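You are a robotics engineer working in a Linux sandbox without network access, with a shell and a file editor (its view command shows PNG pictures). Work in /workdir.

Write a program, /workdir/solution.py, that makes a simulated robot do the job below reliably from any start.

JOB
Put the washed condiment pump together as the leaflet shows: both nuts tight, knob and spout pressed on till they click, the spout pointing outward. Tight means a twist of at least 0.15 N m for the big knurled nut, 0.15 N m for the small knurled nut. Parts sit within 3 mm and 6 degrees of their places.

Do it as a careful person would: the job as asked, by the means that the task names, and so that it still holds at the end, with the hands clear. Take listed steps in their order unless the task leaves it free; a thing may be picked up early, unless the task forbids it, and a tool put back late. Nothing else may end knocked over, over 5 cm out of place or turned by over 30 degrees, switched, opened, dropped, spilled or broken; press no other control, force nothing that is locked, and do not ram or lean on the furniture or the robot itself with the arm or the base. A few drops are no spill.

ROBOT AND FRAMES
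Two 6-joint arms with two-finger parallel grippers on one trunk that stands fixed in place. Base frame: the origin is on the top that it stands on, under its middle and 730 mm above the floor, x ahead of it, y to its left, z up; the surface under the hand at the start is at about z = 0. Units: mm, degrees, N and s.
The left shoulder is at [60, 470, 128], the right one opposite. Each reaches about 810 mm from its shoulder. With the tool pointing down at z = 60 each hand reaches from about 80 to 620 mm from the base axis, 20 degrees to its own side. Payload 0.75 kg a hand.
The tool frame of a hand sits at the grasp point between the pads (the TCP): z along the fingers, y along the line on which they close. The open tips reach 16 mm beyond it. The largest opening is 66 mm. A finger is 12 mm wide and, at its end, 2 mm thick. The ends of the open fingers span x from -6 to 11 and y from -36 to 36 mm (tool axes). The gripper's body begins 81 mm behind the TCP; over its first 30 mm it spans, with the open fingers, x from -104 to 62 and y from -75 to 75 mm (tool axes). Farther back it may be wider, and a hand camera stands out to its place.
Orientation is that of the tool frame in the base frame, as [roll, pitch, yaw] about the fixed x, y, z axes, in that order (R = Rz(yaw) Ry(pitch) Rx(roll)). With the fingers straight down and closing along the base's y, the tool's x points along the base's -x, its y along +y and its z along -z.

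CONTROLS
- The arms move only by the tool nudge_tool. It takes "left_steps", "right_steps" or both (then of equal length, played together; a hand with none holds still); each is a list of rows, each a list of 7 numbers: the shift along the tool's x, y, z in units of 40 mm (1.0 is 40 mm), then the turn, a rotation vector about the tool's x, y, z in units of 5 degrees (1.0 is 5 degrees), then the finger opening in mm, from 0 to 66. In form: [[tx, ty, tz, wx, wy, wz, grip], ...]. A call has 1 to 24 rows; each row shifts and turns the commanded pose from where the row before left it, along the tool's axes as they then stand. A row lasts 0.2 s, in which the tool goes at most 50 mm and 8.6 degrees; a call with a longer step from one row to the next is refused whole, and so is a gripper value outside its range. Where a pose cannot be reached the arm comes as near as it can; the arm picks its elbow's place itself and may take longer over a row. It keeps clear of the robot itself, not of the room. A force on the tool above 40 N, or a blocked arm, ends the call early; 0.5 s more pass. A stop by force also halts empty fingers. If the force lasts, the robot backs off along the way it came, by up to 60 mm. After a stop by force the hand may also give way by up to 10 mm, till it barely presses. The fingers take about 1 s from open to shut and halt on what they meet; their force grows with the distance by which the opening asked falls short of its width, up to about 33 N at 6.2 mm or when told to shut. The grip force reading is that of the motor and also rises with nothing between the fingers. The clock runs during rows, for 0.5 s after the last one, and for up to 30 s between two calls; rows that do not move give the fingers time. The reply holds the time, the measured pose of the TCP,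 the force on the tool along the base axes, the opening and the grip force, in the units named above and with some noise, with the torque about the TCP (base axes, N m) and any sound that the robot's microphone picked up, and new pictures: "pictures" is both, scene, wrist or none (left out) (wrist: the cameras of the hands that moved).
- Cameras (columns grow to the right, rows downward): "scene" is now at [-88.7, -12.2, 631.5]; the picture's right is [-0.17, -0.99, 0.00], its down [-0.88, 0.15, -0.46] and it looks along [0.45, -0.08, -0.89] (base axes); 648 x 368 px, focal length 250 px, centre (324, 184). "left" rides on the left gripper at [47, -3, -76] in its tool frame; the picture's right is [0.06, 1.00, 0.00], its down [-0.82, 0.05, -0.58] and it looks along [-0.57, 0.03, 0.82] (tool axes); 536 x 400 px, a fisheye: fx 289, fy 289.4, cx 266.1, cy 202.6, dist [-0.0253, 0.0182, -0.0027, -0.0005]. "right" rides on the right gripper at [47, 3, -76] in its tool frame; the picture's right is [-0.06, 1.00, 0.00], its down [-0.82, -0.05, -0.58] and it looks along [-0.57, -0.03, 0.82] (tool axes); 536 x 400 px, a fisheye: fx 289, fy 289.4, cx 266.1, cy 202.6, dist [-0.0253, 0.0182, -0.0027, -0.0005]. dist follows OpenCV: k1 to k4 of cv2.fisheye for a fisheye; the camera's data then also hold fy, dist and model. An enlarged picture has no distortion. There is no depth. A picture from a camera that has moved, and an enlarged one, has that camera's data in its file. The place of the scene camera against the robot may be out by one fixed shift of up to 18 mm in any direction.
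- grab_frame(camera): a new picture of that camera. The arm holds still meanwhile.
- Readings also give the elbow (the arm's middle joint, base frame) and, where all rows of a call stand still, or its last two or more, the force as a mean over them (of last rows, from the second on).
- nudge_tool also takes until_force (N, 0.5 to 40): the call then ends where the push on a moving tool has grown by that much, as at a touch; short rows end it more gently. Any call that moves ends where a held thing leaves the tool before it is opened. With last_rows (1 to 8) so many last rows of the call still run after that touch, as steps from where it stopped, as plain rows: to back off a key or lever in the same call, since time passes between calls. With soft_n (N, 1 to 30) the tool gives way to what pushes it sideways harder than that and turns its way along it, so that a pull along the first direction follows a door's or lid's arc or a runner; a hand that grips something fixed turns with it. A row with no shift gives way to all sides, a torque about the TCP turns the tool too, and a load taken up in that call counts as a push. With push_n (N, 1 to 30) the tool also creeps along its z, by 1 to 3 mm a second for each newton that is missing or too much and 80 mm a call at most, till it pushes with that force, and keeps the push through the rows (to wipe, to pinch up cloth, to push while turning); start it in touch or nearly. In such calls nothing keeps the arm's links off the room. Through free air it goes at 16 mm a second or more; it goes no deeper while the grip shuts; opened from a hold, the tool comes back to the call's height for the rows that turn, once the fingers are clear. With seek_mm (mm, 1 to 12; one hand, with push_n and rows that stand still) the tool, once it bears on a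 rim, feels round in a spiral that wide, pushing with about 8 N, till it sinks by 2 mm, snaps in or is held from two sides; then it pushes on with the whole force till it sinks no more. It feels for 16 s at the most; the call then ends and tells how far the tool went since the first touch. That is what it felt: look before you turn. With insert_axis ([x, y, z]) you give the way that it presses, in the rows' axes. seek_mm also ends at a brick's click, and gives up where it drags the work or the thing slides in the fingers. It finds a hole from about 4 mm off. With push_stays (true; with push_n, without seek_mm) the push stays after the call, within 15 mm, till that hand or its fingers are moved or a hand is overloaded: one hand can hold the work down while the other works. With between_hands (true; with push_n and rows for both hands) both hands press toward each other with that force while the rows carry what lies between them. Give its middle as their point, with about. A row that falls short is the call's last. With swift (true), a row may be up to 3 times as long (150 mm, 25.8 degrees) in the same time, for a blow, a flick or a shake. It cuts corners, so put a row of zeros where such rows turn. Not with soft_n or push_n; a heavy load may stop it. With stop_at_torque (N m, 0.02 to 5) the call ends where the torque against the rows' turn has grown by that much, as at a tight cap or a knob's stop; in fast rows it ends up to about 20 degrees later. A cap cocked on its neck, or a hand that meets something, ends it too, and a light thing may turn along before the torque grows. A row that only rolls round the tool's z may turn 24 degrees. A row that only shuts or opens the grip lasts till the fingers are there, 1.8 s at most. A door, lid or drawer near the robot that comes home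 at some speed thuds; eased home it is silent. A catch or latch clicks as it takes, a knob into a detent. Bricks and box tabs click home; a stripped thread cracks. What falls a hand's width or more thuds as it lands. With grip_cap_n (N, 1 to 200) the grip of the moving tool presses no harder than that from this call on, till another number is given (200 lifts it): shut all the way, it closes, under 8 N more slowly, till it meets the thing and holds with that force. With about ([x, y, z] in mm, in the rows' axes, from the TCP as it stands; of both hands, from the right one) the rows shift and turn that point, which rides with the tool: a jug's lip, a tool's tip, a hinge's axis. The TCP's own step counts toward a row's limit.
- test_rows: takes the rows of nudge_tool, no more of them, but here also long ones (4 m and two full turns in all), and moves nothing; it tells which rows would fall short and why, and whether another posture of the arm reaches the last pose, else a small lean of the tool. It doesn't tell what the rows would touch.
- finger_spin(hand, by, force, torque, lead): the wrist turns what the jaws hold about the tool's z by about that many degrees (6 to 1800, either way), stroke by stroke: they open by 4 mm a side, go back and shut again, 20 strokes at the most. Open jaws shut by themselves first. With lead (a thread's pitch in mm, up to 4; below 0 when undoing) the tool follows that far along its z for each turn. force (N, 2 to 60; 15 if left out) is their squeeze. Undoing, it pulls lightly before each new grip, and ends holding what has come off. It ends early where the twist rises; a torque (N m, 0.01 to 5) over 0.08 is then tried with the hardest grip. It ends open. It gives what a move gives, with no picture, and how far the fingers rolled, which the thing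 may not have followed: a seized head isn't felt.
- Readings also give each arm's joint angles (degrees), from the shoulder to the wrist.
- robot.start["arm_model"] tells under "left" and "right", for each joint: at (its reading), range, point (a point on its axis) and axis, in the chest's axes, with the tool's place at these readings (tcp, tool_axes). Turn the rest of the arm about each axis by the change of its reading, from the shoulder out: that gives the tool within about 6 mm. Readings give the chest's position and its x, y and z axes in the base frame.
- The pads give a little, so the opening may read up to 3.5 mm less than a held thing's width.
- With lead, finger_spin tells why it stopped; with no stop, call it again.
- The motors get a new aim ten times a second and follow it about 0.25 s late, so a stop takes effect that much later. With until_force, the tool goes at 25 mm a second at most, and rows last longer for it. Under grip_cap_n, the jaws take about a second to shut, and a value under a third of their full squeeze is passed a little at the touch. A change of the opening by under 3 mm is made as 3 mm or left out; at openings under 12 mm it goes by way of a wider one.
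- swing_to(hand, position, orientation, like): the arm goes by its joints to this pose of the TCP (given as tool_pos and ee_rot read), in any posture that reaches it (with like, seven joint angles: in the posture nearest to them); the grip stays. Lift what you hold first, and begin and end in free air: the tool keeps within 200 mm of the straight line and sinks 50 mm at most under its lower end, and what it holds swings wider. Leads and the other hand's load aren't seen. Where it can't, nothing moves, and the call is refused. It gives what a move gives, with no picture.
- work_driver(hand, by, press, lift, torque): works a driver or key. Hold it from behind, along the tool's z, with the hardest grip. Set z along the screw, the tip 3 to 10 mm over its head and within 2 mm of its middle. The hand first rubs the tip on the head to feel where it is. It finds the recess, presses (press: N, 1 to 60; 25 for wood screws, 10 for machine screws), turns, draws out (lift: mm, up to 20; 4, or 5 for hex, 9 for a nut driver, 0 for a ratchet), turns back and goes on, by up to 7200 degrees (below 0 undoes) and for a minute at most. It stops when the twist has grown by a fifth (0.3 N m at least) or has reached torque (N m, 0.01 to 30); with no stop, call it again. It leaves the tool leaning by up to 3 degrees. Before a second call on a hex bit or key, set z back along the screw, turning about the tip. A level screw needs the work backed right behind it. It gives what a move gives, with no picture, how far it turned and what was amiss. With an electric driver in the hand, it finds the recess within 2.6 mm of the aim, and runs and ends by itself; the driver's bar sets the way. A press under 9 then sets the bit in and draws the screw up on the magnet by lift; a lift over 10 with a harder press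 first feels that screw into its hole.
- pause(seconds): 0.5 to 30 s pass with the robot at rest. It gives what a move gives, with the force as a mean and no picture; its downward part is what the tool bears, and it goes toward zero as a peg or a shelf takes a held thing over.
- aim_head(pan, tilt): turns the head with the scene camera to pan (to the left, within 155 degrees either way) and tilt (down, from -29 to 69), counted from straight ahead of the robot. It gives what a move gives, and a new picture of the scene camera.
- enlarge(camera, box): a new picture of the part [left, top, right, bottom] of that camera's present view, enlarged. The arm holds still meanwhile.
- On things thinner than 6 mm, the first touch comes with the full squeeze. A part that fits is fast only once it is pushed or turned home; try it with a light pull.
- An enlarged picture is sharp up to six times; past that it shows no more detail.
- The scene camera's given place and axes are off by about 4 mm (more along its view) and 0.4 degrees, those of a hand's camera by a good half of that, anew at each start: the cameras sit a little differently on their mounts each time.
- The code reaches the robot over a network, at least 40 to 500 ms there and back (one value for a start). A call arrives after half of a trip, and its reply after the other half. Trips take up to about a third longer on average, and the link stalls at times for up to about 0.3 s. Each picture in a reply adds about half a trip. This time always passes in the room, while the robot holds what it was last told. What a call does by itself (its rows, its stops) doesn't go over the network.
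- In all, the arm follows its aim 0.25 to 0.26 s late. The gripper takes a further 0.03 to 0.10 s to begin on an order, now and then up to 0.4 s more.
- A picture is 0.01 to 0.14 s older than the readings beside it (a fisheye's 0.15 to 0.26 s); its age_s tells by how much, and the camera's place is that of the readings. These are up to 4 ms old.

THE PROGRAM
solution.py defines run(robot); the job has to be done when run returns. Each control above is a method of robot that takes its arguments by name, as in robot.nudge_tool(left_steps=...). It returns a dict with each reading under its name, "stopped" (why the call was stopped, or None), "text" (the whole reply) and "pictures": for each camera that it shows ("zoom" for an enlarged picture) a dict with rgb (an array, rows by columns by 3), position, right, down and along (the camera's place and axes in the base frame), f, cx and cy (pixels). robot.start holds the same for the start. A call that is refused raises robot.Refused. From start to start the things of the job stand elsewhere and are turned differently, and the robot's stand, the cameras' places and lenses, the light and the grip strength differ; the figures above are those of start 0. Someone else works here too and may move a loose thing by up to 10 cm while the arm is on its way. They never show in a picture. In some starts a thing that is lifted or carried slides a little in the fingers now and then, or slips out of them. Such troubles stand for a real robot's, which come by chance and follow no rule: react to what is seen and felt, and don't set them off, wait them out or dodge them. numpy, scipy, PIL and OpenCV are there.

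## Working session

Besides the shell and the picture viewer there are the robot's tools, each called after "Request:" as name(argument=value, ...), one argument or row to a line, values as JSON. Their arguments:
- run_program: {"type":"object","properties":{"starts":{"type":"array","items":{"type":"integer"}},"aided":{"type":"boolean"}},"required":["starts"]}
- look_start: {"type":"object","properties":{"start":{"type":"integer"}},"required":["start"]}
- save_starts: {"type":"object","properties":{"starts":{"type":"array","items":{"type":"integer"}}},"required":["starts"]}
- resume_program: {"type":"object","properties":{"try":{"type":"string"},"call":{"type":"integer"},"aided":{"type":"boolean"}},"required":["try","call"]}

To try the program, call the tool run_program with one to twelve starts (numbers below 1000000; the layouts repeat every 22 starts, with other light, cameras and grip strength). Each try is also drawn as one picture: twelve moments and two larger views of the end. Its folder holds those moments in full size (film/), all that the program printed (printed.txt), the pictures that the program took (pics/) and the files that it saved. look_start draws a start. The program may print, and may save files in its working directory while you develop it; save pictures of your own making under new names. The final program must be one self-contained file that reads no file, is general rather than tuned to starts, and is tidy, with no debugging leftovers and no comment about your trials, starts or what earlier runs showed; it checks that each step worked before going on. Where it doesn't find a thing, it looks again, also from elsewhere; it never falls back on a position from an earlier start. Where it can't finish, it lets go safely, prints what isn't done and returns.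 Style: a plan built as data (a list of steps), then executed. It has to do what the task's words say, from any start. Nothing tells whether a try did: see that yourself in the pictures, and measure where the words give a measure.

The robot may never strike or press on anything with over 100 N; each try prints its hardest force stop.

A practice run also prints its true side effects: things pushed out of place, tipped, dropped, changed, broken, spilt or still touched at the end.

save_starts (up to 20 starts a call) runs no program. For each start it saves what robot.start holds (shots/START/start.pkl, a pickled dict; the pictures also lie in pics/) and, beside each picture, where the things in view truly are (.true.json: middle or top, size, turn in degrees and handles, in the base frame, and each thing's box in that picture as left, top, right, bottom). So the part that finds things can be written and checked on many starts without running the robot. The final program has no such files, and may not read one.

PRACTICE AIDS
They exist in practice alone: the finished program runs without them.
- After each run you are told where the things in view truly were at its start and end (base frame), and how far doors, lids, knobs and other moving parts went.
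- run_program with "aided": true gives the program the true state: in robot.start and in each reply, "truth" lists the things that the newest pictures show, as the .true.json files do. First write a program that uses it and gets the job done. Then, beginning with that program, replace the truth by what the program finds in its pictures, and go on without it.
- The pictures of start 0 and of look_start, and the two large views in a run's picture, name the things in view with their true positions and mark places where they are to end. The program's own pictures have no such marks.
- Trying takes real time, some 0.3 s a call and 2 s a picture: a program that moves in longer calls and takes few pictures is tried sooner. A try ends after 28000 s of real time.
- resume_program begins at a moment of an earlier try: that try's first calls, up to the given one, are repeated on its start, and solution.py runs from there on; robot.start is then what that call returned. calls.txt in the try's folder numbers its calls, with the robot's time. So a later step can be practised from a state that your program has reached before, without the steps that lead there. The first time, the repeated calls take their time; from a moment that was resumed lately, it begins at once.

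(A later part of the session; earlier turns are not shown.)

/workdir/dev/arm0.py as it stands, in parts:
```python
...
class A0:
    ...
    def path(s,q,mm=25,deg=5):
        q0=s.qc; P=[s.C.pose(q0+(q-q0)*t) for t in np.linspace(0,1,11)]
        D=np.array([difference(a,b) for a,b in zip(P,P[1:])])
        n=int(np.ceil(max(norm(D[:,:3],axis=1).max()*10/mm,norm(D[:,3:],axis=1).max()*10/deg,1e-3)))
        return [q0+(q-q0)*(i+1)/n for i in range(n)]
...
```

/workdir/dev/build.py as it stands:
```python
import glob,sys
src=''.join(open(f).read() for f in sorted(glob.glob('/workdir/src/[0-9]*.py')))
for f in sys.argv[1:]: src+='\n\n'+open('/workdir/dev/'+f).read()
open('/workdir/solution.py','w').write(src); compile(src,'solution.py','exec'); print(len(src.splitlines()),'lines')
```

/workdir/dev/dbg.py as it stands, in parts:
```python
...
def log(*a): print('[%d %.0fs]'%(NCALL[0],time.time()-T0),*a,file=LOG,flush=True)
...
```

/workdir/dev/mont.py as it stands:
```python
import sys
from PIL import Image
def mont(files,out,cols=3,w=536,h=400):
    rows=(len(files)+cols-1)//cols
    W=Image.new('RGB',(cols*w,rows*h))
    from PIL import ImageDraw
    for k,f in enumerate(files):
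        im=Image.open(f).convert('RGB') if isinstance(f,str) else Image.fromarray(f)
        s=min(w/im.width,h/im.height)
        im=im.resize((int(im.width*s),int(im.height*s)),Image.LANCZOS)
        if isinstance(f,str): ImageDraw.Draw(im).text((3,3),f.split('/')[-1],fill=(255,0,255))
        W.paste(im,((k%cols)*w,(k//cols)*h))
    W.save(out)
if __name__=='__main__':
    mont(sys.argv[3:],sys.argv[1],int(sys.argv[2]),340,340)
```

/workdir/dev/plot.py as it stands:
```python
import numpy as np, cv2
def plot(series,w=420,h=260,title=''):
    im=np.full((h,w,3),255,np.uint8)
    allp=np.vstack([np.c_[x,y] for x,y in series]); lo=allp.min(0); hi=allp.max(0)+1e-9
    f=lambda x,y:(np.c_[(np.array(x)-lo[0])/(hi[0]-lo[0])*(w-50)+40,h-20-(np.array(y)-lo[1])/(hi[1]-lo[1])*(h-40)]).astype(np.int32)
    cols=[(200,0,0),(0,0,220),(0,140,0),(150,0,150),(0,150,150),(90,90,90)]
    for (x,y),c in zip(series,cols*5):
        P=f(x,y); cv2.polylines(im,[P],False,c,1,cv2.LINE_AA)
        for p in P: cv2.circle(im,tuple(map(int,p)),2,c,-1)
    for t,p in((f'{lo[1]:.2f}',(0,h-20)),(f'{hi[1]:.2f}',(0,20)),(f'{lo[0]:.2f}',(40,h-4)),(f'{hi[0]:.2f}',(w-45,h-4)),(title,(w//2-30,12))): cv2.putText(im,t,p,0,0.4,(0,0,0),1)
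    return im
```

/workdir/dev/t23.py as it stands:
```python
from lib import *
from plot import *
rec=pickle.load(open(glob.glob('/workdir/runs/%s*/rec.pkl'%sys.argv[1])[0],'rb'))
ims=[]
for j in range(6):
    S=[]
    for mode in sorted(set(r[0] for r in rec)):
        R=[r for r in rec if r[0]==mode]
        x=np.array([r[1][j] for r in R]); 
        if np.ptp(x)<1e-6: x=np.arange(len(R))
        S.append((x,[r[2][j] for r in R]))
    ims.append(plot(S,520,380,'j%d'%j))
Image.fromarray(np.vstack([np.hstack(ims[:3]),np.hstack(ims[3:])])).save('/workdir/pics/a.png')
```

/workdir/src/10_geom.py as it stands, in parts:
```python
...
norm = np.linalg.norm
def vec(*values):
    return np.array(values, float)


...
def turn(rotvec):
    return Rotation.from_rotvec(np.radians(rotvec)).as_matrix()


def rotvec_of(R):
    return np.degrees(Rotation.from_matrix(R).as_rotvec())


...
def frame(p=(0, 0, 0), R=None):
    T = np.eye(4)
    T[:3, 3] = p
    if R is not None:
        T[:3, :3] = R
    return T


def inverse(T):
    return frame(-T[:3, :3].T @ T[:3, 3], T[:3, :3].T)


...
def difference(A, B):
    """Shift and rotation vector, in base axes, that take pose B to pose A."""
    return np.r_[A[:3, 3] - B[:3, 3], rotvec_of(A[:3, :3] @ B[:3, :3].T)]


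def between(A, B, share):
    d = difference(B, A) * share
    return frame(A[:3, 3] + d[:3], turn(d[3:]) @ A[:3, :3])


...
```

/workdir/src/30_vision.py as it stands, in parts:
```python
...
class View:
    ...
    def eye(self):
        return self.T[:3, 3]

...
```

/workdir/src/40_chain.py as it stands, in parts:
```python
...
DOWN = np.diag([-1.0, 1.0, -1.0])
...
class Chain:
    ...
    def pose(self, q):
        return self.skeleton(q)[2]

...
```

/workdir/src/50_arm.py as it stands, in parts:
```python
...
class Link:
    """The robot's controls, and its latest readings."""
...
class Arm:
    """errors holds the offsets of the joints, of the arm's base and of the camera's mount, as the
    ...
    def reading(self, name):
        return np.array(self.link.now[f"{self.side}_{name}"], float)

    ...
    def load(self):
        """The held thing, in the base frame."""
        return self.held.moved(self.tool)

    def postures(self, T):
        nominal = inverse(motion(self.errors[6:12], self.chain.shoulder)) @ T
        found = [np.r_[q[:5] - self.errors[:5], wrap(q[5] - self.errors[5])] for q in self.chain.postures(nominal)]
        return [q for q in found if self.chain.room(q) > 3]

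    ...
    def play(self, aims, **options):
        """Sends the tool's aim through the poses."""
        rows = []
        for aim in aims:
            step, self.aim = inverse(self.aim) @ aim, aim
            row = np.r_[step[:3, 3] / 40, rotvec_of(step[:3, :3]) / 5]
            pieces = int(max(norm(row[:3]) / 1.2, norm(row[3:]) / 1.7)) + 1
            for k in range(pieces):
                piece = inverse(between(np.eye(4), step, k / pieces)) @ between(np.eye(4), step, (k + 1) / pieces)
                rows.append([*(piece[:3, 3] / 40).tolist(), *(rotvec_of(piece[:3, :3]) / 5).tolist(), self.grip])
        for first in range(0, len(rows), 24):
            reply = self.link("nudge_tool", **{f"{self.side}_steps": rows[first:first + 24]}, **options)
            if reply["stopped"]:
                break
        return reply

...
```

```bash
cd /workdir; cut -d']' -f2- runs/023_start0/log.txt | sed 's/  */ /g' | cut -d']' -f2,4,5
```

```text
 [ 0.08 0.15 0.81 -0.2 0.44 0.5 
 zero
 [-1.1 -0.7 -9.3] [ 0.05 0.94 0.59 -0.01 0.01 0.02] [2.9 1.6 0.1
 [-1.1 -0.7 -9.2] [ 0.05 0.91 0.61 -0.01 -0.03 0.02] [2.2 2.5 0.1
 [-1.1 -0.7 -9.1] [ 0.05 0.88 0.62 -0.01 -0.05 0.02] [1.3 1.6 0.3
 [-1.1 -0.7 -9. ] [ 0.05 0.87 0.62 -0.01 -0.05 0.02] [ 2.4 1.8 -0.6
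 [-1.1 -0.7 -8.9] [ 0.05 0.85 0.63 -0.01 -0.06 0.02] [ 1.4 1.9 -0.9
 [-1. -0.7 -8.8] [ 0.04 0.85 0.61 -0.01 -0.06 0.02] [0.8 0.8 0.3
 [-0.9 -0.7 -8.7] [ 0.02 0.85 0.59 0.01 -0.06 0.01] [ 0.8 1.6 -0.1
 [-0.9 -0.7 -8.6] [ 0.02 0.82 0.6 0.01 -0.08 0.01] [ 1.5 1. -0.5
 [-0.9 -0.7 -8.5] [ 0.02 0.81 0.6 0.01 -0.08 0.01] [ 2.2 1.5 -0.1
 tiny
 [-0.9 -0.7 -8.5] [ 0.02 0.81 0.6 0.01 -0.08 0.01] [1.3 1.7 0.6
 [-0.9 -0.7 -8.4] [ 0.02 0.81 0.59 0.01 -0.07 0.01] [0.8 1.8 0.1
 [-0.8 -0.7 -8.3] [ 0.01 0.8 0.57 0. -0.07 0. ] [ 1.7 1.4 -0.4
 [-0.8 -0.7 -8.2] [ 0.01 0.8 0.56 0. -0.06 0. ] [1. 0.4 0.1
 [-0.8 -0.7 -8.2] [ 0.01 0.76 0.6 0. -0.11 0. ] [0.8 1.2 0.2
 [-0.7 -0.6 -8.2] [ 0.01 0.78 0.58 0. -0.12 0. ] [ 0.6 1. -0.2
 [-0.7 -0.6 -8.2] [ 0.01 0.78 0.58 0. -0.12 0. ] [0.7 1.7 0.4
 [-0.6 -0.6 -8.1] [ 0. 0.79 0.54 0. -0.1 0. ] [-2.1 -1.2 -2.2
 [-0.6 -0.5 -7.9] [ 0.01 0.78 0.51 0. -0.09 0. ] [-2. -0.2 -0.9
 sh.1
 [-0.5 -0.5 -7.8] [ 0. 0.78 0.5 0. -0.09 0. ] [-0.4 0.6 -1.4
 [-0.6 -0.6 -7.7] [ 0. 0.76 0.51 0. -0.07 0. ] [ 0.1 -0.5 -0.8
 [-0.7 -0.5 -7.3] [ 0.02 0.73 0.48 0.01 -0.04 0.01] [-2.1 -2.3 -1.4
 [-0.6 -0.5 -7.3] [ 0.01 0.74 0.47 0. -0.05 0. ] [2.6 2.8 1.8
 [-0.3 -0.2 -7.3] [ 0.01 0.73 0.48 0. -0.19 0. ] [-0.6 -0.5 -0.8
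 [-0.3 -0.3 -7.4] [ 0. 0.73 0.49 -0. -0.19 0. ] [3.2 4.1 1.2
 [-0.4 -0.4 -7.4] [ 0. 0.71 0.51 -0. -0.18 0. ] [3.3 3.2 1.2
 [-0.8 -0.7 -8.1] [ 0.01 0.7 0.67 0. -0.22 0. ] [ 3.3 2. -0.1
 [-0.8 -0.8 -8.1] [ 0. 0.66 0.72 -0. -0.27 0. ] [3.2 2.3 1.5
 sh.3
 [-1. -1.4 -8.2] [-0.03 0.68 0.71 -0.01 -0.08 -0.12] [3.2 2.9 3.1
 [-0.7 -1. -8.2] [-0.02 0.66 0.74 -0.01 -0.27 -0.11] [1.2 0.4 0.7
 [-0.6 -1. -8.3] [-0.03 0.67 0.73 -0.01 -0.28 -0.12] [ 1.3 0.9 -0.2
 [-1.1 -1.4 -8.2] [-0.02 0.65 0.74 -0.01 -0.11 -0.11] [ 0.1 0.4 -1.1
 [-1.2 -1.5 -8.1] [-0.02 0.65 0.73 -0.01 -0.06 -0.11] [-1.5 -0.1 -2.3
 [-1.2 -1.5 -7.9] [-0.02 0.65 0.69 -0.01 -0.01 -0.11] [-1. -0.7 0.3
 [-0.9 -1.2 -7.9] [-0.02 0.64 0.7 -0.01 -0.15 -0.11] [-1.9 -1. -1.7
 [-0.9 -1.1 -7.8] [-0.02 0.68 0.63 -0.01 -0.08 -0.11] [-2.3 -2.3 -2.3
 [-1. -1.2 -7.7] [-0.02 0.64 0.66 -0.01 -0.1 -0.11] [ 0.2 0.6 -0.7
 roll.05
 [-1. -1.2 -7.7] [-0.02 0.64 0.66 -0.01 -0.1 -0.11] [ 0.2 0.4 -0.1
 [-1. -1.2 -7.7] [-0.02 0.64 0.66 -0.01 -0.1 -0.11] [-0.5 -0.1 0. 
 [-1. -1.2 -7.7] [-0.02 0.64 0.66 -0.01 -0.1 -0.11] [0.5 1.4 1.1
 [-1. -1.2 -7.7] [-0.02 0.64 0.66 -0.01 -0.1 -0.11] [0.7 1.9 1. 
 [-1.1 -1.2 -7.7] [-0.01 0.63 0.67 -0. -0.09 -0.1 ] [ 1.3 1. -0.7
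 [-1.1 -1.3 -7.7] [-0.02 0.62 0.68 -0.01 -0.09 -0.11] [1.3 1.5 1.3
 [-1.1 -1.3 -7.7] [-0.02 0.6 0.71 0. -0.13 -0.06] [-0.2 0.2 0.3
 [-1. -1.3 -7.6] [-0.03 0.6 0.69 0. -0.13 -0.07] [ 0.4 0.5 -0.8
 [-1. -1.3 -7.6] [-0.03 0.6 0.69 0. -0.13 -0.07] [ 0. 0.4 -0.4
 roll3
 [-1.2 -1.3 -7.6] [-0.03 0.61 0.68 0.05 -0.08 -0.37] [1.4 0.8 0.7
 [-1.2 -1.2 -7.5] [-0.05 0.6 0.67 0.09 -0.07 -0.68] [-0.8 -1. -1.3
 [-1.1 -1.4 -7.5] [-0.09 0.6 0.68 0.1 -0.07 -0.6 ] [2. 2.6 1.3
 [-0.9 -1.8 -7.4] [-0.06 0.61 0.64 -0.07 0.02 -0.33] [-2.3 -3. -1.7
 [-1. -1.7 -7.4] [-0.09 0.61 0.64 0.02 0.02 -0.35] [1.4 1.7 1.1
 [-1.1 -1.6 -7.5] [-0.06 0.62 0.65 0.01 0.02 -0.28] [1.4 1.2 2. 
 [-0.9 -1.4 -7.7] [-0.06 0.59 0.73 0.01 -0.16 -0.38] [1.4 1.7 0.1
 [-0.9 -1.3 -7.7] [-0.1 0.6 0.72 0.11 -0.17 -0.26] [-0.2 -0.3 0.2
 [-0.8 -1.2 -7.4] [-0.09 0.59 0.67 0.1 -0.16 -0.5 ] [1.6 0.4 0.4
 zero2
 [-0.8 -1.2 -7.4] [-0.1 0.59 0.67 0.11 -0.16 -0.46] [ 0.1 -0.1 0.3
 [-0.8 -1.2 -7.5] [-0.1 0.6 0.68 0.11 -0.16 -0.46] [0.4 0.8 0.7
 [-0.8 -1.2 -7.5] [-0.1 0.6 0.68 0.11 -0.16 -0.46] [ 0.2 -0.2 1.1
 [-0.8 -1.2 -7.5] [-0.1 0.6 0.68 0.11 -0.16 -0.46] [1.1 0.1 1.5
 [-0.8 -1.2 -7.5] [-0.1 0.6 0.68 0.11 -0.16 -0.46] [0.1 0.1 0.3
 [-0.8 -1.2 -7.5] [-0.1 0.58 0.71 0.11 -0.21 -0.46] [0.3 0.7 0.1
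 [-0.8 -1.2 -7.6] [-0.1 0.59 0.72 0.11 -0.21 -0.46] [-0.1 0.2 0.8
 [-0.7 -1.2 -7.6] [-0.11 0.59 0.71 0.11 -0.22 -0.46] [0.2 2.1 0.4
 [-0.7 -1.2 -7.6] [-0.11 0.59 0.71 0.11 -0.22 -0.46] [-0.1 1.1 0.3
 sh1.2
 [-0.6 -1.9 -5.8] [-0.13 0.25 0.8 -0.01 -0.3 -0.01] [0.9 1.1 2.1
 [-0.5 -1.7 -6.3] [-0.13 0.47 0.61 0. -0.08 -0.07] [-2.7 -1.5 -0.9
 [-0.1 -1.7 -5.6] [-0.12 0.34 0.65 -0.09 -0.25 -0.06] [-2.3 -2.6 0.3
 [-1.1 -0.5 -5. ] [ 0.1 0.27 0.62 -0.08 -0.27 0.25] [-0.1 0.2 1.9
 [-1.5 -0.8 -5.3] [ 0.11 0.24 0.71 -0.08 -0.25 0.26] [0.2 1.4 1. 
 [-1. -1. -5.6] [ 0.04 0.29 0.71 -0.08 -0.29 0.12] [-0.3 -1.6 1.2
 [-0.2 -0.8 -6.6] [-0.01 0.71 0.37 -0.1 0.03 -0. ] [-0.3 0.2 0.5
 [ 0.3 0. -6. ] [ 0.02 0.5 0.51 -0.09 -0.47 0.01] [1.5 1.1 2.8
 [-0.6 -0.3 -5.5] [ 0.08 0.43 0.51 -0.09 -0.24 0.14] [ 0.3 -0.6 0.8
 sh.1long
 [-1. -0.7 -5.9] [ 0.08 0.42 0.6 -0.09 -0.18 0.14] [0.9 1. 0. 
 [-1.3 -0.8 -6.2] [ 0.1 0.42 0.66 -0.08 -0.18 0.15] [1.6 3.6 3.1
 [-1.9 -1.8 -8.7] [ 0.06 0.43 1.13 -0.1 -0.39 0.13] [3.5 3.3 1.6
 [-2.1 -2. -8.8] [ 0.06 0.37 1.22 -0.1 -0.42 0.13] [ 1.9 1.4 -1.3
 [-2.8 -2.6 -9.2] [ 0.11 0.29 1.41 -0.18 -0.41 0.16] [ 1.9 2.2 -0.5
 [ -3.4 -3.3 -10.3] [ 0.1 0.25 1.67 -0.18 -0.46 0.16] [ 2.5 3.4 -0.3
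 [ -3.9 -3.6 -11. ] [ 0.13 0.16 1.92 -0.18 -0.61 0.22] [ 2.7 4.1 -0.2
 [ -4.2 -4.1 -11. ] [ 0.11 0.1 2. -0.19 -0.57 0.21] [4.2 5.4 1.9
 [ -5.1 -4.7 -12.1] [ 0.14 -0.02 2.37 -0.18 -0.72 0.13] [4.7 5.5 0.7
```

```bash
cd /workdir; cat > dev/p3.py <<'EOF'
def run(robot):
    L=Link(robot); A=Arm(L,'right')
    T=frame((330,-200,200),turn(Z*45)@DOWN)
    c0=min(A.chain.postures(T),key=lambda q:np.abs(q-A.q).sum())
    def sync():
        L('swing_to',hand='right',position=(T[:3,3]+(0,0,20)).tolist(),orientation=Rotation.from_matrix(T[:3,:3]).as_euler('xyz',True).tolist())
        r=L('swing_to',hand='right',position=T[:3,3].tolist(),orientation=Rotation.from_matrix(T[:3,:3]).as_euler('xyz',True).tolist()); show()
    def show(): log('   ',difference(A.read_pose,T),A.q-c0,A.reading('ft_force'))
    pats={'zero':[0,0,0,0,0,0],'z.035':[0,0,.035,0,0,0],'z.035b':[0,0,.035,0,0,0],'x.035':[.035,0,0,0,0,0],'y.01':[0,.01,0,0,0,0],'wy.04':[0,0,0,0,.04,0],'wz.1':[0,0,0,0,0,.1],'z.1':[0,0,.1,0,0,0],'z.002':[0,0,.002,0,0,0]}
    for name,p in pats.items():
        log(name); sync(); p=np.array(p,float)
        for k in range(7):
            r=L('nudge_tool',right_steps=[[*(p*s).tolist(),66] for s in (1,-1)*12]); show()
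    log(r['text'])
    log(robot.test_rows(right_steps=[[0,0,0,0,0,0,66]])['text'])
    log(robot.test_rows(right_steps=[[0,0,-20,0,0,0,66]])['text'])
EOF
python dev/build.py dbg.py known.py p2.py p3.py
```

```text
1072 lines
```

Request:
run_program(
  starts=[0],
  aided=true,
)

```text
start 0: the program ran to its end; ended at 356 s after 83 calls; force stops 0; side effects: none; picture: runs/024_start0/film.png
truly, at the start (base frame, mm): pump body middle [364.0, -208.0, 64.0], turned -5.0 degrees; inlet ball middle [406.0, -9.0, 18.0], turned 36.0 degrees; outlet ball middle [464.0, -43.0, 7.0], turned -135.0 degrees; spring middle [428.0, 75.0, 37.0], turned -17.0 degrees; plunger middle [116.0, 1.0, 49.0], turned -24.0 degrees; cover plate middle [451.0, -407.0, 24.0], turned -91.0 degrees; portion collar middle [267.0, -455.0, 16.0], turned 30.0 degrees; portion collar middle [467.0, -265.0, 8.0], turned 19.0 degrees; big knurled nut middle [231.0, -126.0, 11.0], turned -151.0 degrees; small knurled nut middle [331.0, -313.0, 15.0], turned -177.0 degrees; plunger knob middle [213.0, -224.0, 13.0], turned 66.0 degrees; pump spout middle [511.0, 121.0, 17.0], turned 95.0 degrees; divider middle [334.0, 380.0, 36.0], turned -90.0 degrees; dispenser lid middle [439.0, 540.0, 18.0], turned -90.0 degrees; divider middle [334.0, 347.0, 36.0], turned -90.0 degrees; label dispenser middle [304.0, 540.0, 35.0], turned -90.0 degrees
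truly, at the end (base frame, mm): pump body middle [364.0, -208.0, 64.0], turned -5.0 degrees; inlet ball middle [406.0, -9.0, 18.0], turned 36.0 degrees; outlet ball middle [464.0, -43.0, 7.0], turned -135.0 degrees; spring middle [428.0, 75.0, 37.0], turned -17.0 degrees; plunger middle [116.0, 1.0, 49.0], turned -24.0 degrees; cover plate middle [451.0, -407.0, 24.0], turned -91.0 degrees; portion collar middle [267.0, -455.0, 16.0], turned 30.0 degrees; portion collar middle [467.0, -265.0, 8.0], turned 19.0 degrees; big knurled nut middle [231.0, -126.0, 11.0], turned -151.0 degrees; small knurled nut middle [331.0, -313.0, 15.0], turned -177.0 degrees; plunger knob middle [213.0, -224.0, 13.0], turned 66.0 degrees; pump spout middle [511.0, 121.0, 17.0], turned 95.0 degrees; divider middle [334.0, 380.0, 36.0], turned -90.0 degrees; dispenser lid middle [439.0, 540.0, 18.0], turned -90.0 degrees; divider middle [334.0, 347.0, 36.0], turned -90.0 degrees; label dispenser middle [304.0, 540.0, 35.0], turned -90.0 degrees
```

```bash
cd /workdir; cut -d']' -f2- runs/024_start0/log.txt | sed 's/  */ /g' | cut -c1-250 | sed 's/\[[^]]*\] *\(\[[^]]*\]\)$/\1/'
```

```text
 zero
 [-0.5 -0.9 -1.5 -0.57 0.28 -0.1 ] [-0.1 0.7 3.2]
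 [-0.6 -0.9 -3.1 -0.64 0.35 -0.1 ] [ 0.9 -0.6 1.7]
 [-0.7 -1. -3.6 -0.71 0.42 -0.1 ] [-0.6 -1. 2. ]
 [-1. -1. -4.3 -0.78 0.5 -0.1 ] [-0.7 -0.2 1. ]
 [-1. -1. -4.7 -0.78 0.49 0. ] [-1.1 -0.6 1. ]
 [-1. -1.3 -5. -0.85 0.57 0. ] [ 0.4 -0.5 -0.1]
 [-1. -1.3 -5.2 -0.85 0.57 0. ] [ 0.1 -0.7 0.1]
 [-1. -1.2 -5.3 -0.92 0.49 0. ] [-0.8 -1.2 0.5]
 z.035
 [-0.1 -0.1 -2.7 -0.64 0.35 0. ] [1.2 0.9 2.7]
 [-0.9 -1.1 -6.2 -0.85 0.57 0. ] [-2.5 -2.7 -1. ]
 [-0.4 -0.7 -6.4 -0.71 0.42 0. ] [-2. -1.6 -2.3]
 [-0.6 -0.8 -6.3 -0.78 0.49 0. ] [-2.7 -2.4 -0.8]
 [-0.6 -0.8 -6.6 -0.78 0.49 0. ] [0.1 1.4 0.2]
 [-0.6 -1. -6.5 -0.85 0.57 0. ] [-0.1 0.2 -0.9]
 [-0.6 -0.9 -6.6 -0.85 0.57 0. ] [2. 1.6 0.1]
 [-0.4 -1.1 -6.7 -0.78 0.49 0. ] [1.2 1.5 0.7]
 z.035b
 [ 0.1 -0.5 -3.8 -0.71 0.42 0. ] [1.7 2.4 1.9]
 [-0.4 -0.9 -6.7 -0.78 0.49 0. ] [0.7 0.6 0.4]
 [-0.5 -0.9 -6.8 -0.71 0.57 0. ] [-1. -0.1 0.2]
 [-0.6 -0.8 -6.8 -0.78 0.64 0. ] [-0.4 -0.3 -0.3]
 [-0.5 -0.8 -6.7 -0.78 0.64 0. ] [ 0.1 1.1 -0.2]
 [-0.5 -0.7 -6.8 -0.78 0.64 0. ] [-0.2 0.9 -1. ]
 [-0.6 -0.7 -6.9 -0.78 0.64 0. ] [-1.2 -2.4 -2. ]
 [-0.5 -0.9 -6.8 -0.78 0.64 0. ] [-1.6 -1.5 -2. ]
 x.035
 [ 0.4 -0.2 -3.4 -0.64 0.49 0. ] [1.7 2.5 2.9]
 [-1.2 -1.5 -6.6 -0.85 0.71 0. ] [2.5 1.5 0.6]
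 [-1.1 -1.4 -6.6 -0.85 0.71 0. ] [-2.9 -3.7 -1.1]
 [-1.2 -1.5 -6.7 -0.85 0.71 0. ] [-2.6 -2.4 -1.1]
 [-1.3 -1.5 -7.4 -0.92 0.78 0. ] [-3.4 -2.7 -3.6]
 [-1.1 -1.3 -7. -0.85 0.71 0. ] [-1.8 -1.9 -1.3]
 [-1.6 -1.5 -6.7 -0.85 0.71 0. ] [-1.8 -1.9 -2. ]
 [-1.4 -1.3 -6.7 -0.85 0.71 0. ] [-2.3 -2.1 -0.8]
 y.01
 [-0.5 -0.3 -4.1 -0.64 0.49 0. ] [2.7 2.8 1.7]
 [-0.7 -0.5 -5.2 -0.71 0.57 0. ] [1.1 0.2 1.1]
 [-0.6 -0.3 -5.5 -0.64 0.49 0. ] [1.6 1. 1.4]
 [-0.7 -0.4 -5.9 -0.71 0.57 0. ] [-1. -1. -0.2]
 [-0.7 -0.5 -6. -0.71 0.57 0. ] [ 0. -0.4 0.3]
 [-0.7 -0.6 -6. -0.78 0.64 0. ] [-2.6 -2.8 -1.1]
 [-0.7 -0.5 -6. -0.78 0.64 0. ] [0.3 0.2 0.8]
 [-0.6 -0.5 -6.1 -0.71 0.57 0. ] [-1.1 0.2 0.5]
 wy.04
 [-0.3 -0.4 -4.5 -0.71 0.57 0. ] [1.2 1.8 2.2]
 [-0.5 -0.6 -5.5 -0.71 0.57 0. ] [2.3 2.3 3.2]
 [-0.5 -0.6 -6.3 -0.71 0.57 0. ] [ 0. -0.4 -0.7]
 [-0.7 -0.8 -6.3 -0.78 0.64 0. ] [0.9 0.8 0.7]
 [-0.7 -0.7 -6.2 -0.78 0.64 0. ] [ 0.7 0.8 -0.1]
 [-0.6 -0.7 -6.2 -0.78 0.64 0. ] [ 1. 1.3 -0.9]
 [-0.6 -0.8 -6.1 -0.78 0.64 0. ] [0.7 0.8 0.9]
 [-0.7 -0.8 -6.2 -0.78 0.64 0. ] [1.3 1.9 1. ]
 wz.1
 [-0.3 -0.1 -4.3 -0.71 0.57 0. ] [2.2 1.8 3.1]
 [-0.4 -0.5 -5.5 -0.78 0.5 -0.2 ] [-0.9 -1.5 -1. ]
 [-0.3 -0.3 -5.8 -0.71 0.43 -0.2 ] [1.4 1.4 1.7]
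 [-0.4 -0.3 -6. -0.78 0.5 -0.2 ] [1. 0.7 1. ]
 [-0.6 -0.4 -6.6 -0.78 0.5 -0.2 ] [0.2 0.2 0. ]
 [-1. -0.4 -6.6 -0.71 0.57 -0.2 ] [1.4 2. 1.3]
 [-0.9 -0.4 -6.4 -0.71 0.57 -0.1 ] [1.2 1.6 2.2]
 [-1. -0.6 -6.5 -0.71 0.57 -0.1 ] [1.7 0.2 0.8]
 z.1
 [ 0. 0.2 -3. -0.57 0.42 -0.1 ] [1. 1.4 3. ]
 [-1.2 -1. -8.4 -0.78 0.64 -0.1 ] [-2.3 -1.7 -2.3]
 [-0.5 -0.6 -7.7 -0.64 0.5 -0.1 ] [ 0.2 -0.6 -1.7]
 [-0.8 -1.5 -8.4 -0.78 0.64 -0.1 ] [-1.3 -0.5 -2.4]
 [-0.8 -1.5 -8.2 -0.78 0.64 -0.1 ] [-2.1 -2.4 -3. ]
 [-1.4 -1.6 -8.9 -0.85 0.71 -0.1 ] [-0.7 -1.8 -2.1]
 [-0.9 -1.2 -8.6 -0.78 0.64 -0.1 ] [-1.8 -2.8 -2.7]
 [-1.3 -1.6 -8.6 -0.92 0.78 -0.1 ] [-2.8 -2.6 -3.2]
 z.002
 [-0.2 -0.5 -4. -0.64 0.5 -0.1 ] [2.8 1.6 3.6]
 [-0.3 -0.4 -6.1 -0.64 0.5 -0.1 ] [-1.4 -0.9 0.1]
 [-0.4 -0.6 -6.3 -0.64 0.5 -0.2 ] [-1.6 -0.2 -0.5]
 [-0.4 -0.6 -6.4 -0.71 0.57 -0.1 ] [ 0.3 -0.2 -0.1]
 [-0.4 -0.5 -6.4 -0.64 0.5 -0.1 ] [-2.7 -3. -1.8]
 [-0.4 -0.9 -6.8 -0.71 0.57 -0.1 ] [-0.3 -0.2 -0.1]
 [-0.4 -0.9 -6.7 -0.71 0.57 -0.1 ] [-1.4 -1.3 -1.1]
 [-0.3 -0.8 -6.4 -0.71 0.57 -0.1 ] [0.9 0.3 0. ]
 time_s: 355.4




left_width: 66.0
left_gripper_force: 0.1






right_width: 66.0
right_gripper_force: 0.1




, [0.0, 1.0, 0.0], [0.0, 0.0, 1.0]]

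 every row is in reach
 right hand would fall short: row 1 (row 1: joint 5 at its end (1 is at the shoulder); short by 622.0 mm and 0.0 degrees; no clear posture reaches the last pose from here)
```

```bash
cd /workdir; tail -3 runs/023_start0/calls.txt | cut -c1-900; sed -n 25p runs/023_start0/calls.txt | cut -c1-600; python - <<'EOF'
import sys; sys.path.insert(0,'/workdir/dev')
from lib import *
st=pickle.load(open('/workdir/shots/0/start.pkl','rb'))
class R: start=st
rows=[]
class L(Link):
    def __call__(s,c,**k): rows.extend(k['right_steps']); return {'stopped':None}
A=Arm(L(R),'right'); T=frame((330,-200,200),turn(Z*45)@DOWN); c0=A.chain.postures(T)[0]
P=lambda j,a:A.chain.pose(c0+np.eye(6)[j]*a); A.aim=P(0,0)
A.play([P(1,.1),P(1,-.1)]*8+[P(0,0)]); np.set_printoptions(precision=6); print(np.array(rows)[:4], np.sum(rows,0))
EOF
```

```text
81 120.4 s nudge_tool
82 124.4 s nudge_tool
83 128.4 s nudge_tool
25 30.7 s nudge_tool
[[-0.003127  0.        0.016664 -0.        0.02     -0.       66.      ]
 [ 0.006341  0.       -0.033311  0.       -0.04      0.       66.      ]
 [-0.006225  0.        0.033333 -0.        0.04      0.       66.      ]
 [ 0.006341  0.       -0.033311  0.       -0.04      0.       66.      ]] [   0.000901    0.          0.00017     0.          0.          0.       1122.      ]
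```

```bash
cd /workdir; cat > dev/p3.py <<'EOF'
def run(robot):
    L=Link(robot); A=Arm(L,'right')
    T=frame((330,-200,200),turn(Z*45)@DOWN)
    c0=min(A.chain.postures(T),key=lambda q:np.abs(q-A.q).sum())
    def sync():
        L('swing_to',hand='right',position=(T[:3,3]+(0,0,20)).tolist(),orientation=Rotation.from_matrix(T[:3,:3]).as_euler('xyz',True).tolist())
        r=L('swing_to',hand='right',position=T[:3,3].tolist(),orientation=Rotation.from_matrix(T[:3,:3]).as_euler('xyz',True).tolist()); show()
    def show(): log('   ',difference(A.read_pose,T),A.reading('ft_force'))
    a=vec(.006,0,-.033,0,-.04,0); b=vec(.006341,0,-.033311,0,-.04,0); c=vec(-.006225,0,.033333,0,.04,0); h=vec(-.003127,0,.016664,0,.02,0); t=vec(1,1,1,0,0,0)
    pats={'sym':[a,-a]*8,'mine':[h]+[b,c]*7+[b,h],'trans':[h*t]+[b*t,c*t]*7+[b*t,h*t],'rot':[h*(1-t)]+[b*(1-t),c*(1-t)]*7+[b*(1-t),h*(1-t)],'creep':[vec(.004,0,0,0,0,0)]*10,'creep2':[vec(.0004,0,0,0,0,0)]*24,'creep3':[vec(.006,0,0,0,0,0)]*10}
    for name,p in pats.items():
        log(name); sync()
        for k in range(8):
            r=L('nudge_tool',right_steps=[[*x.tolist(),66] for x in p]); show()
EOF
python dev/build.py dbg.py known.py p2.py p3.py
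```

```text
1070 lines
```

Request:
run_program(
  starts=[0],
  aided=true,
)

```text
start 0: the program ran to its end; ended at 223 s after 70 calls; force stops 0; side effects: none; picture: runs/025_start0/film.png
truly, at the start (base frame, mm): pump body middle [364.0, -208.0, 64.0], turned -5.0 degrees; inlet ball middle [406.0, -9.0, 18.0], turned 36.0 degrees; outlet ball middle [464.0, -43.0, 7.0], turned -135.0 degrees; spring middle [428.0, 75.0, 37.0], turned -17.0 degrees; plunger middle [116.0, 1.0, 49.0], turned -24.0 degrees; cover plate middle [451.0, -407.0, 24.0], turned -91.0 degrees; portion collar middle [267.0, -455.0, 16.0], turned 30.0 degrees; portion collar middle [467.0, -265.0, 8.0], turned 19.0 degrees; big knurled nut middle [231.0, -126.0, 11.0], turned -151.0 degrees; small knurled nut middle [331.0, -313.0, 15.0], turned -177.0 degrees; plunger knob middle [213.0, -224.0, 13.0], turned 66.0 degrees; pump spout middle [511.0, 121.0, 17.0], turned 95.0 degrees; divider middle [334.0, 380.0, 36.0], turned -90.0 degrees; dispenser lid middle [439.0, 540.0, 18.0], turned -90.0 degrees; divider middle [334.0, 347.0, 36.0], turned -90.0 degrees; label dispenser middle [304.0, 540.0, 35.0], turned -90.0 degrees
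truly, at the end (base frame, mm): pump body middle [364.0, -208.0, 64.0], turned -5.0 degrees; inlet ball middle [406.0, -9.0, 18.0], turned 36.0 degrees; outlet ball middle [464.0, -43.0, 7.0], turned -135.0 degrees; spring middle [428.0, 75.0, 37.0], turned -17.0 degrees; plunger middle [116.0, 1.0, 49.0], turned -24.0 degrees; cover plate middle [451.0, -407.0, 24.0], turned -91.0 degrees; portion collar middle [267.0, -455.0, 16.0], turned 30.0 degrees; portion collar middle [467.0, -265.0, 8.0], turned 19.0 degrees; big knurled nut middle [231.0, -126.0, 11.0], turned -151.0 degrees; small knurled nut middle [331.0, -313.0, 15.0], turned -177.0 degrees; plunger knob middle [213.0, -224.0, 13.0], turned 66.0 degrees; pump spout middle [511.0, 121.0, 17.0], turned 95.0 degrees; divider middle [334.0, 380.0, 36.0], turned -90.0 degrees; dispenser lid middle [439.0, 540.0, 18.0], turned -90.0 degrees; divider middle [334.0, 347.0, 36.0], turned -90.0 degrees; label dispenser middle [304.0, 540.0, 35.0], turned -90.0 degrees
```

```bash
cd /workdir; cut -d']' -f2- runs/025_start0/log.txt | sed 's/  */ /g' | cut -c1-250
```

```text
 sym
 [-0.4 -0.9 -1.7 -0.57 0.28 -0.2 ] [-0.1 0.7 3.2]
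 [-0.4 -0.6 -3. -0.64 0.35 -0.1 ] [-0.5 -0.3 1.3]
 [-0.3 -0.2 -4.5 -0.49 0.35 0. ] [-0.6 -0.6 -0.3]
 [-0.7 -0.6 -5.3 -0.57 0.57 -0.1 ] [2.4 2.3 3.4]
 [-0.8 -1. -5.3 -0.71 0.57 -0.1 ] [-4.1 -4.1 -2. ]
 [-0.4 -0.8 -5.3 -0.64 0.49 0. ] [-0.7 -1.3 0.2]
 [-0.4 -0.8 -5.3 -0.64 0.49 0. ] [1.5 2.2 1.1]
 [-0.6 -0.9 -6. -0.64 0.49 0. ] [2.7 2.6 2.3]
 [-0.9 -1.3 -5.9 -0.78 0.64 0. ] [-3.7 -3.8 -2.2]
 mine
 [-0.1 -0.5 -3.9 -0.57 0.42 0. ] [2. 2.9 2.6]
 [-0.3 -0.7 -6.2 -0.49 0.49 0. ] [0.9 1.6 1. ]
 [-0.8 -1.5 -6.4 -0.64 0.64 0. ] [1.7 3.6 2.5]
 [-1.7 -2.1 -8.1 -0.78 0.78 0. ] [ 0.3 -1. -1.7]
 [-1.8 -2.3 -8. -0.78 0.78 0. ] [2.8 3.1 0.9]
 [-2.1 -2.6 -8.6 -0.78 0.78 0. ] [2.7 1.8 0.1]
 [-2.9 -3.4 -9.9 -0.92 0.92 -0. ] [5.6 6.7 1.8]
 [ -3.1 -3.7 -10.1 -0.92 0.92 -0. ] [5.2 5.1 0.7]
 [ -3.5 -4.2 -10.6 -0.99 0.99 0. ] [4. 4.5 1. ]
 trans
 [-0.4 -0.9 -2. -0.28 0.28 0. ] [-0.1 0. 3.1]
 [-0.6 -0.9 -4.5 -0.35 0.35 0. ] [0.5 0.6 1.5]
 [-1.2 -1.4 -5.9 -0.49 0.49 0. ] [1.5 2.2 1. ]
 [-1.5 -2. -6.5 -0.57 0.57 0. ] [2.8 3.3 1.7]
 [-2.7 -2.9 -8.3 -0.78 0.78 0. ] [4.6 4. 3.2]
 [-2.7 -3. -8.2 -0.78 0.78 0. ] [ 2.9 3. -0.4]
 [-2.9 -3.5 -8.8 -0.85 0.85 0. ] [4. 3.9 1.2]
 [-3.2 -3.4 -9.4 -0.85 0.85 0. ] [ 3.3 2.4 -0.2]
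 [ -4.5 -4.6 -10.9 -1.06 1.06 0. ] [5.5 5.2 2.7]
 rot
 [-0.4 -0.9 -1.9 -0.28 0.28 0. ] [0.4 0.6 2.3]
 [-0.6 -1. -4.7 -0.35 0.35 0. ] [1.2 1. 3.9]
 [-0.6 -1. -5.1 -0.42 0.42 -0. ] [-2.2 -1.8 -0.3]
 [-0.7 -1.1 -5.1 -0.49 0.49 0. ] [-1.1 -0.5 -0.1]
 [-0.6 -1. -5.2 -0.49 0.49 0. ] [-2.9 -2.8 0.5]
 [-0.6 -0.9 -5.3 -0.49 0.49 0. ] [ 0.9 -1. -0.5]
 [-0.6 -0.9 -5.4 -0.49 0.49 0. ] [-1.9 -2.4 -0.9]
 [-0.9 -1.4 -5.3 -0.71 0.57 0. ] [-0.5 0.4 0.5]
 [-1. -1.2 -5.3 -0.71 0.57 0. ] [-0.1 -0.4 -0.4]
 creep
 [-0.1 -0.2 -2.6 -0.57 0.42 0. ] [0.4 1.2 2.7]
 [-1.2 -1.5 -5.5 -0.85 0.71 0. ] [3.2 2.8 2.1]
 [-2.3 -2.5 -7.5 -1.06 0.92 0. ] [5.4 4.8 1.3]
 [-3.5 -3.8 -9.8 -1.27 1.13 0. ] [5.6 5. 1.1]
 [-4.7 -5.1 -9.1 -1.2 1.06 0. ] [6. 5.1 1.3]
 [-6.5 -6.6 -9.6 -1.2 1.06 0. ] [5.5 5.1 1.2]
 [-7.3 -7.7 -9.3 -1.2 1.06 0. ] [ 4.6 3.9 -0.1]
 [-8.9 -9.1 -8.7 -1.13 0.99 0. ] [5.7 6.4 1.6]
 [-10.5 -10.7 -9.2 -1.2 1.06 0. ] [4.7 4.8 2.3]
 creep2
 [-0.2 -0.9 -1. -0.42 0.28 0. ] [0.3 0.6 2.8]
 [-0.7 -1. -2.6 -0.49 0.35 0. ] [0.3 0.5 2.2]
 [-1. -0.8 -3.7 -0.57 0.42 0. ] [-0.4 -0.6 1.6]
 [-1.1 -0.9 -4.2 -0.64 0.49 0. ] [-0.9 -1.2 1. ]
 [-1. -0.9 -4.7 -0.71 0.57 0. ] [-0.7 -0.2 1. ]
 [-1. -0.8 -5. -0.71 0.57 0. ] [ 1.2 -0.5 0.4]
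 [-0.8 -0.8 -5.3 -0.78 0.49 0. ] [ 0.3 -0.4 -0.6]
 [-0.8 -0.9 -5.5 -0.85 0.57 0. ] [-0.7 0.4 -0.2]
 [-0.7 -0.9 -5.6 -0.85 0.57 0. ] [ 0. -1.2 0. ]
 creep3
 [-0.4 -0.3 -3.7 -0.78 0.49 0. ] [2.2 3. 2.7]
 [-1. -1.3 -6.3 -0.92 0.64 0. ] [3.8 4. 2.4]
 [-2.4 -2.5 -8.8 -1.13 0.85 0. ] [3.9 5.1 1.9]
 [ -3.3 -3.5 -10.1 -1.27 0.99 0. ] [4.6 3.3 0.1]
 [-5.1 -5.1 -9.3 -1.27 0.99 0. ] [5.3 5.9 0.6]
 [-6.6 -6.6 -9.6 -1.34 1.06 0. ] [5.4 5.3 1.6]
 [-7.7 -7.8 -9.3 -1.27 0.99 0. ] [6. 5.6 2.1]
 [-8.5 -8.7 -9.7 -1.27 0.99 0. ] [5.1 4.6 0.6]
 [-10.5 -10.2 -9.4 -1.27 0.99 0. ] [5. 5.3 0.8]
```

```bash
cd /workdir; python - <<'EOF'
import re
s=open('src/50_arm.py').read()
a=s.index('        rows = []\n        for aim in aims:'); b=s.index('        for first in range(0, len(rows), 24):')
s=s[:a]+'''        rows = []
        for aim in aims:
            way = difference(aim, self.aim)
            for left in range(int(max(norm(way[:3]) / 48, norm(way[3:]) / 8.3)) + 1, 0, -1):
                step = inverse(self.aim) @ between(self.aim, aim, 1 / left)
                shift, twist = np.round(step[:3, 3], 1), np.round(rotvec_of(step[:3, :3]), 1)
                self.aim = self.aim @ frame(shift, turn(twist))
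                rows.append([*(shift / 40).tolist(), *(twist / 5).tolist(), self.grip])
'''+s[b:]
s=s.replace('"""Sends the tool\'s aim through the poses."""','"""Sends the tool\'s aim through the poses. The robot takes rows in tenths of a mm and a degree."""')
open('src/50_arm.py','w').write(s)
EOF
cat > dev/p3.py <<'EOF'
def run(robot):
    L=Link(robot); A=Arm(L,'right')
    T=frame((330,-200,200),turn(Z*45)@DOWN)
    c0=min(A.chain.postures(T),key=lambda q:np.abs(q-A.q).sum())
    def sync():
        r=L('swing_to',hand='right',position=T[:3,3].tolist(),orientation=Rotation.from_matrix(T[:3,:3]).as_euler('xyz',True).tolist()); show(); A.aim=T
    def show(): log('   ',difference(A.read_pose,T),A.reading('ft_force'))
    for w in (.04,.06,.14):
        log(w); sync()
        for k in range(3):
            r=L('nudge_tool',right_steps=[[0,0,0,0,0,w/5,66]]*24); show()
    sync(); rec=[]
    d=vec(.025,0,0,.05,.05,.05)
    A.play([A.chain.pose(c0+vec(0,1.2,0,0,0,0))]*2+[A.chain.pose(c0)]); L('pause',seconds=20)
    for mode in (0,1):
        for k in list(range(22))+list(range(22,-1,-1)):
            c=c0+k*d
            A.play([A.chain.pose(c)]*(1+4*mode))
            rec.append((mode,c,A.q,A.read_pose,A.reading('joint angles')))
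    pickle.dump(rec,open('rec.pkl','wb'))
EOF
python dev/build.py dbg.py known.py p2.py p3.py
```

```text
1076 lines
```

Request:
run_program(
  starts=[0],
  aided=true,
)

```text
start 0: the program ran to its end; ended at 181 s after 105 calls; force stops 0; side effects: none; picture: runs/026_start0/film.png
truly, at the start (base frame, mm): pump body middle [364.0, -208.0, 64.0], turned -5.0 degrees; inlet ball middle [406.0, -9.0, 18.0], turned 36.0 degrees; outlet ball middle [464.0, -43.0, 7.0], turned -135.0 degrees; spring middle [428.0, 75.0, 37.0], turned -17.0 degrees; plunger middle [116.0, 1.0, 49.0], turned -24.0 degrees; cover plate middle [451.0, -407.0, 24.0], turned -91.0 degrees; portion collar middle [267.0, -455.0, 16.0], turned 30.0 degrees; portion collar middle [467.0, -265.0, 8.0], turned 19.0 degrees; big knurled nut middle [231.0, -126.0, 11.0], turned -151.0 degrees; small knurled nut middle [331.0, -313.0, 15.0], turned -177.0 degrees; plunger knob middle [213.0, -224.0, 13.0], turned 66.0 degrees; pump spout middle [511.0, 121.0, 17.0], turned 95.0 degrees; divider middle [334.0, 380.0, 36.0], turned -90.0 degrees; dispenser lid middle [439.0, 540.0, 18.0], turned -90.0 degrees; divider middle [334.0, 347.0, 36.0], turned -90.0 degrees; label dispenser middle [304.0, 540.0, 35.0], turned -90.0 degrees
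truly, at the end (base frame, mm): pump body middle [364.0, -208.0, 64.0], turned -5.0 degrees; inlet ball middle [406.0, -9.0, 18.0], turned 36.0 degrees; outlet ball middle [464.0, -43.0, 7.0], turned -135.0 degrees; spring middle [428.0, 75.0, 37.0], turned -17.0 degrees; plunger middle [116.0, 1.0, 49.0], turned -24.0 degrees; cover plate middle [451.0, -407.0, 24.0], turned -91.0 degrees; portion collar middle [267.0, -455.0, 16.0], turned 30.0 degrees; portion collar middle [467.0, -265.0, 8.0], turned 19.0 degrees; big knurled nut middle [231.0, -126.0, 11.0], turned -151.0 degrees; small knurled nut middle [331.0, -313.0, 15.0], turned -177.0 degrees; plunger knob middle [213.0, -224.0, 13.0], turned 66.0 degrees; pump spout middle [511.0, 121.0, 17.0], turned 95.0 degrees; divider middle [334.0, 380.0, 36.0], turned -90.0 degrees; dispenser lid middle [439.0, 540.0, 18.0], turned -90.0 degrees; divider middle [334.0, 347.0, 36.0], turned -90.0 degrees; label dispenser middle [304.0, 540.0, 35.0], turned -90.0 degrees
```

```bash
cd /workdir; cut -d']' -f2- runs/026_start0/log.txt | sed 's/  */ /g' | cut -c1-250; cd dev; python t23.py 026
```

```text
 0.04
 [-3.1 -3.3 -5.2 -1.13 0.85 -0.4 ] [-4.5 -3.9 -2.1]
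 [-1.5 -2. -6. -1.06 0.79 -0.8 ] [-2.4 -3.2 -2.4]
 [-1.1 -1.1 -5.6 -0.98 0.72 -1.7 ] [-1.4 -1.2 -0.8]
 [-0.6 -0.3 -5.7 -0.69 0.58 -2.6 ] [1. 0.6 0.1]
 0.06
 [-0.6 -0.3 -5.8 -0.71 0.57 -0.1 ] [-0.1 -0.1 1.6]
 [-0.6 -0.6 -6.1 -0.7 0.57 -1.3 ] [2.7 2. 1.1]
 [-0.6 -0.7 -6.1 -0.84 0.58 -2.6 ] [-0.7 -0.1 -1.5]
 [-0.8 -0.9 -6.5 -0.76 0.66 -4. ] [-2.9 -3. -1.4]
 0.14
 [-0.8 -0.9 -6.5 -0.78 0.64 -0.2 ] [0.6 1.2 0.4]
 [-1. -0.9 -6.8 -0.69 0.73 -3.1 ] [-3.2 -4.1 -3.1]
 [-0.8 -0.9 -6.7 -0.67 0.75 -6.4 ] [-1.2 0.6 -1. ]
 [-0.7 -1.3 -6.6 -0.86 0.71 -9.9 ] [-2.1 -1.4 -0.6]
 [-0.7 -1.3 -6.6 -0.78 0.78 0. ] [-1.6 -1.7 -0.2]
```

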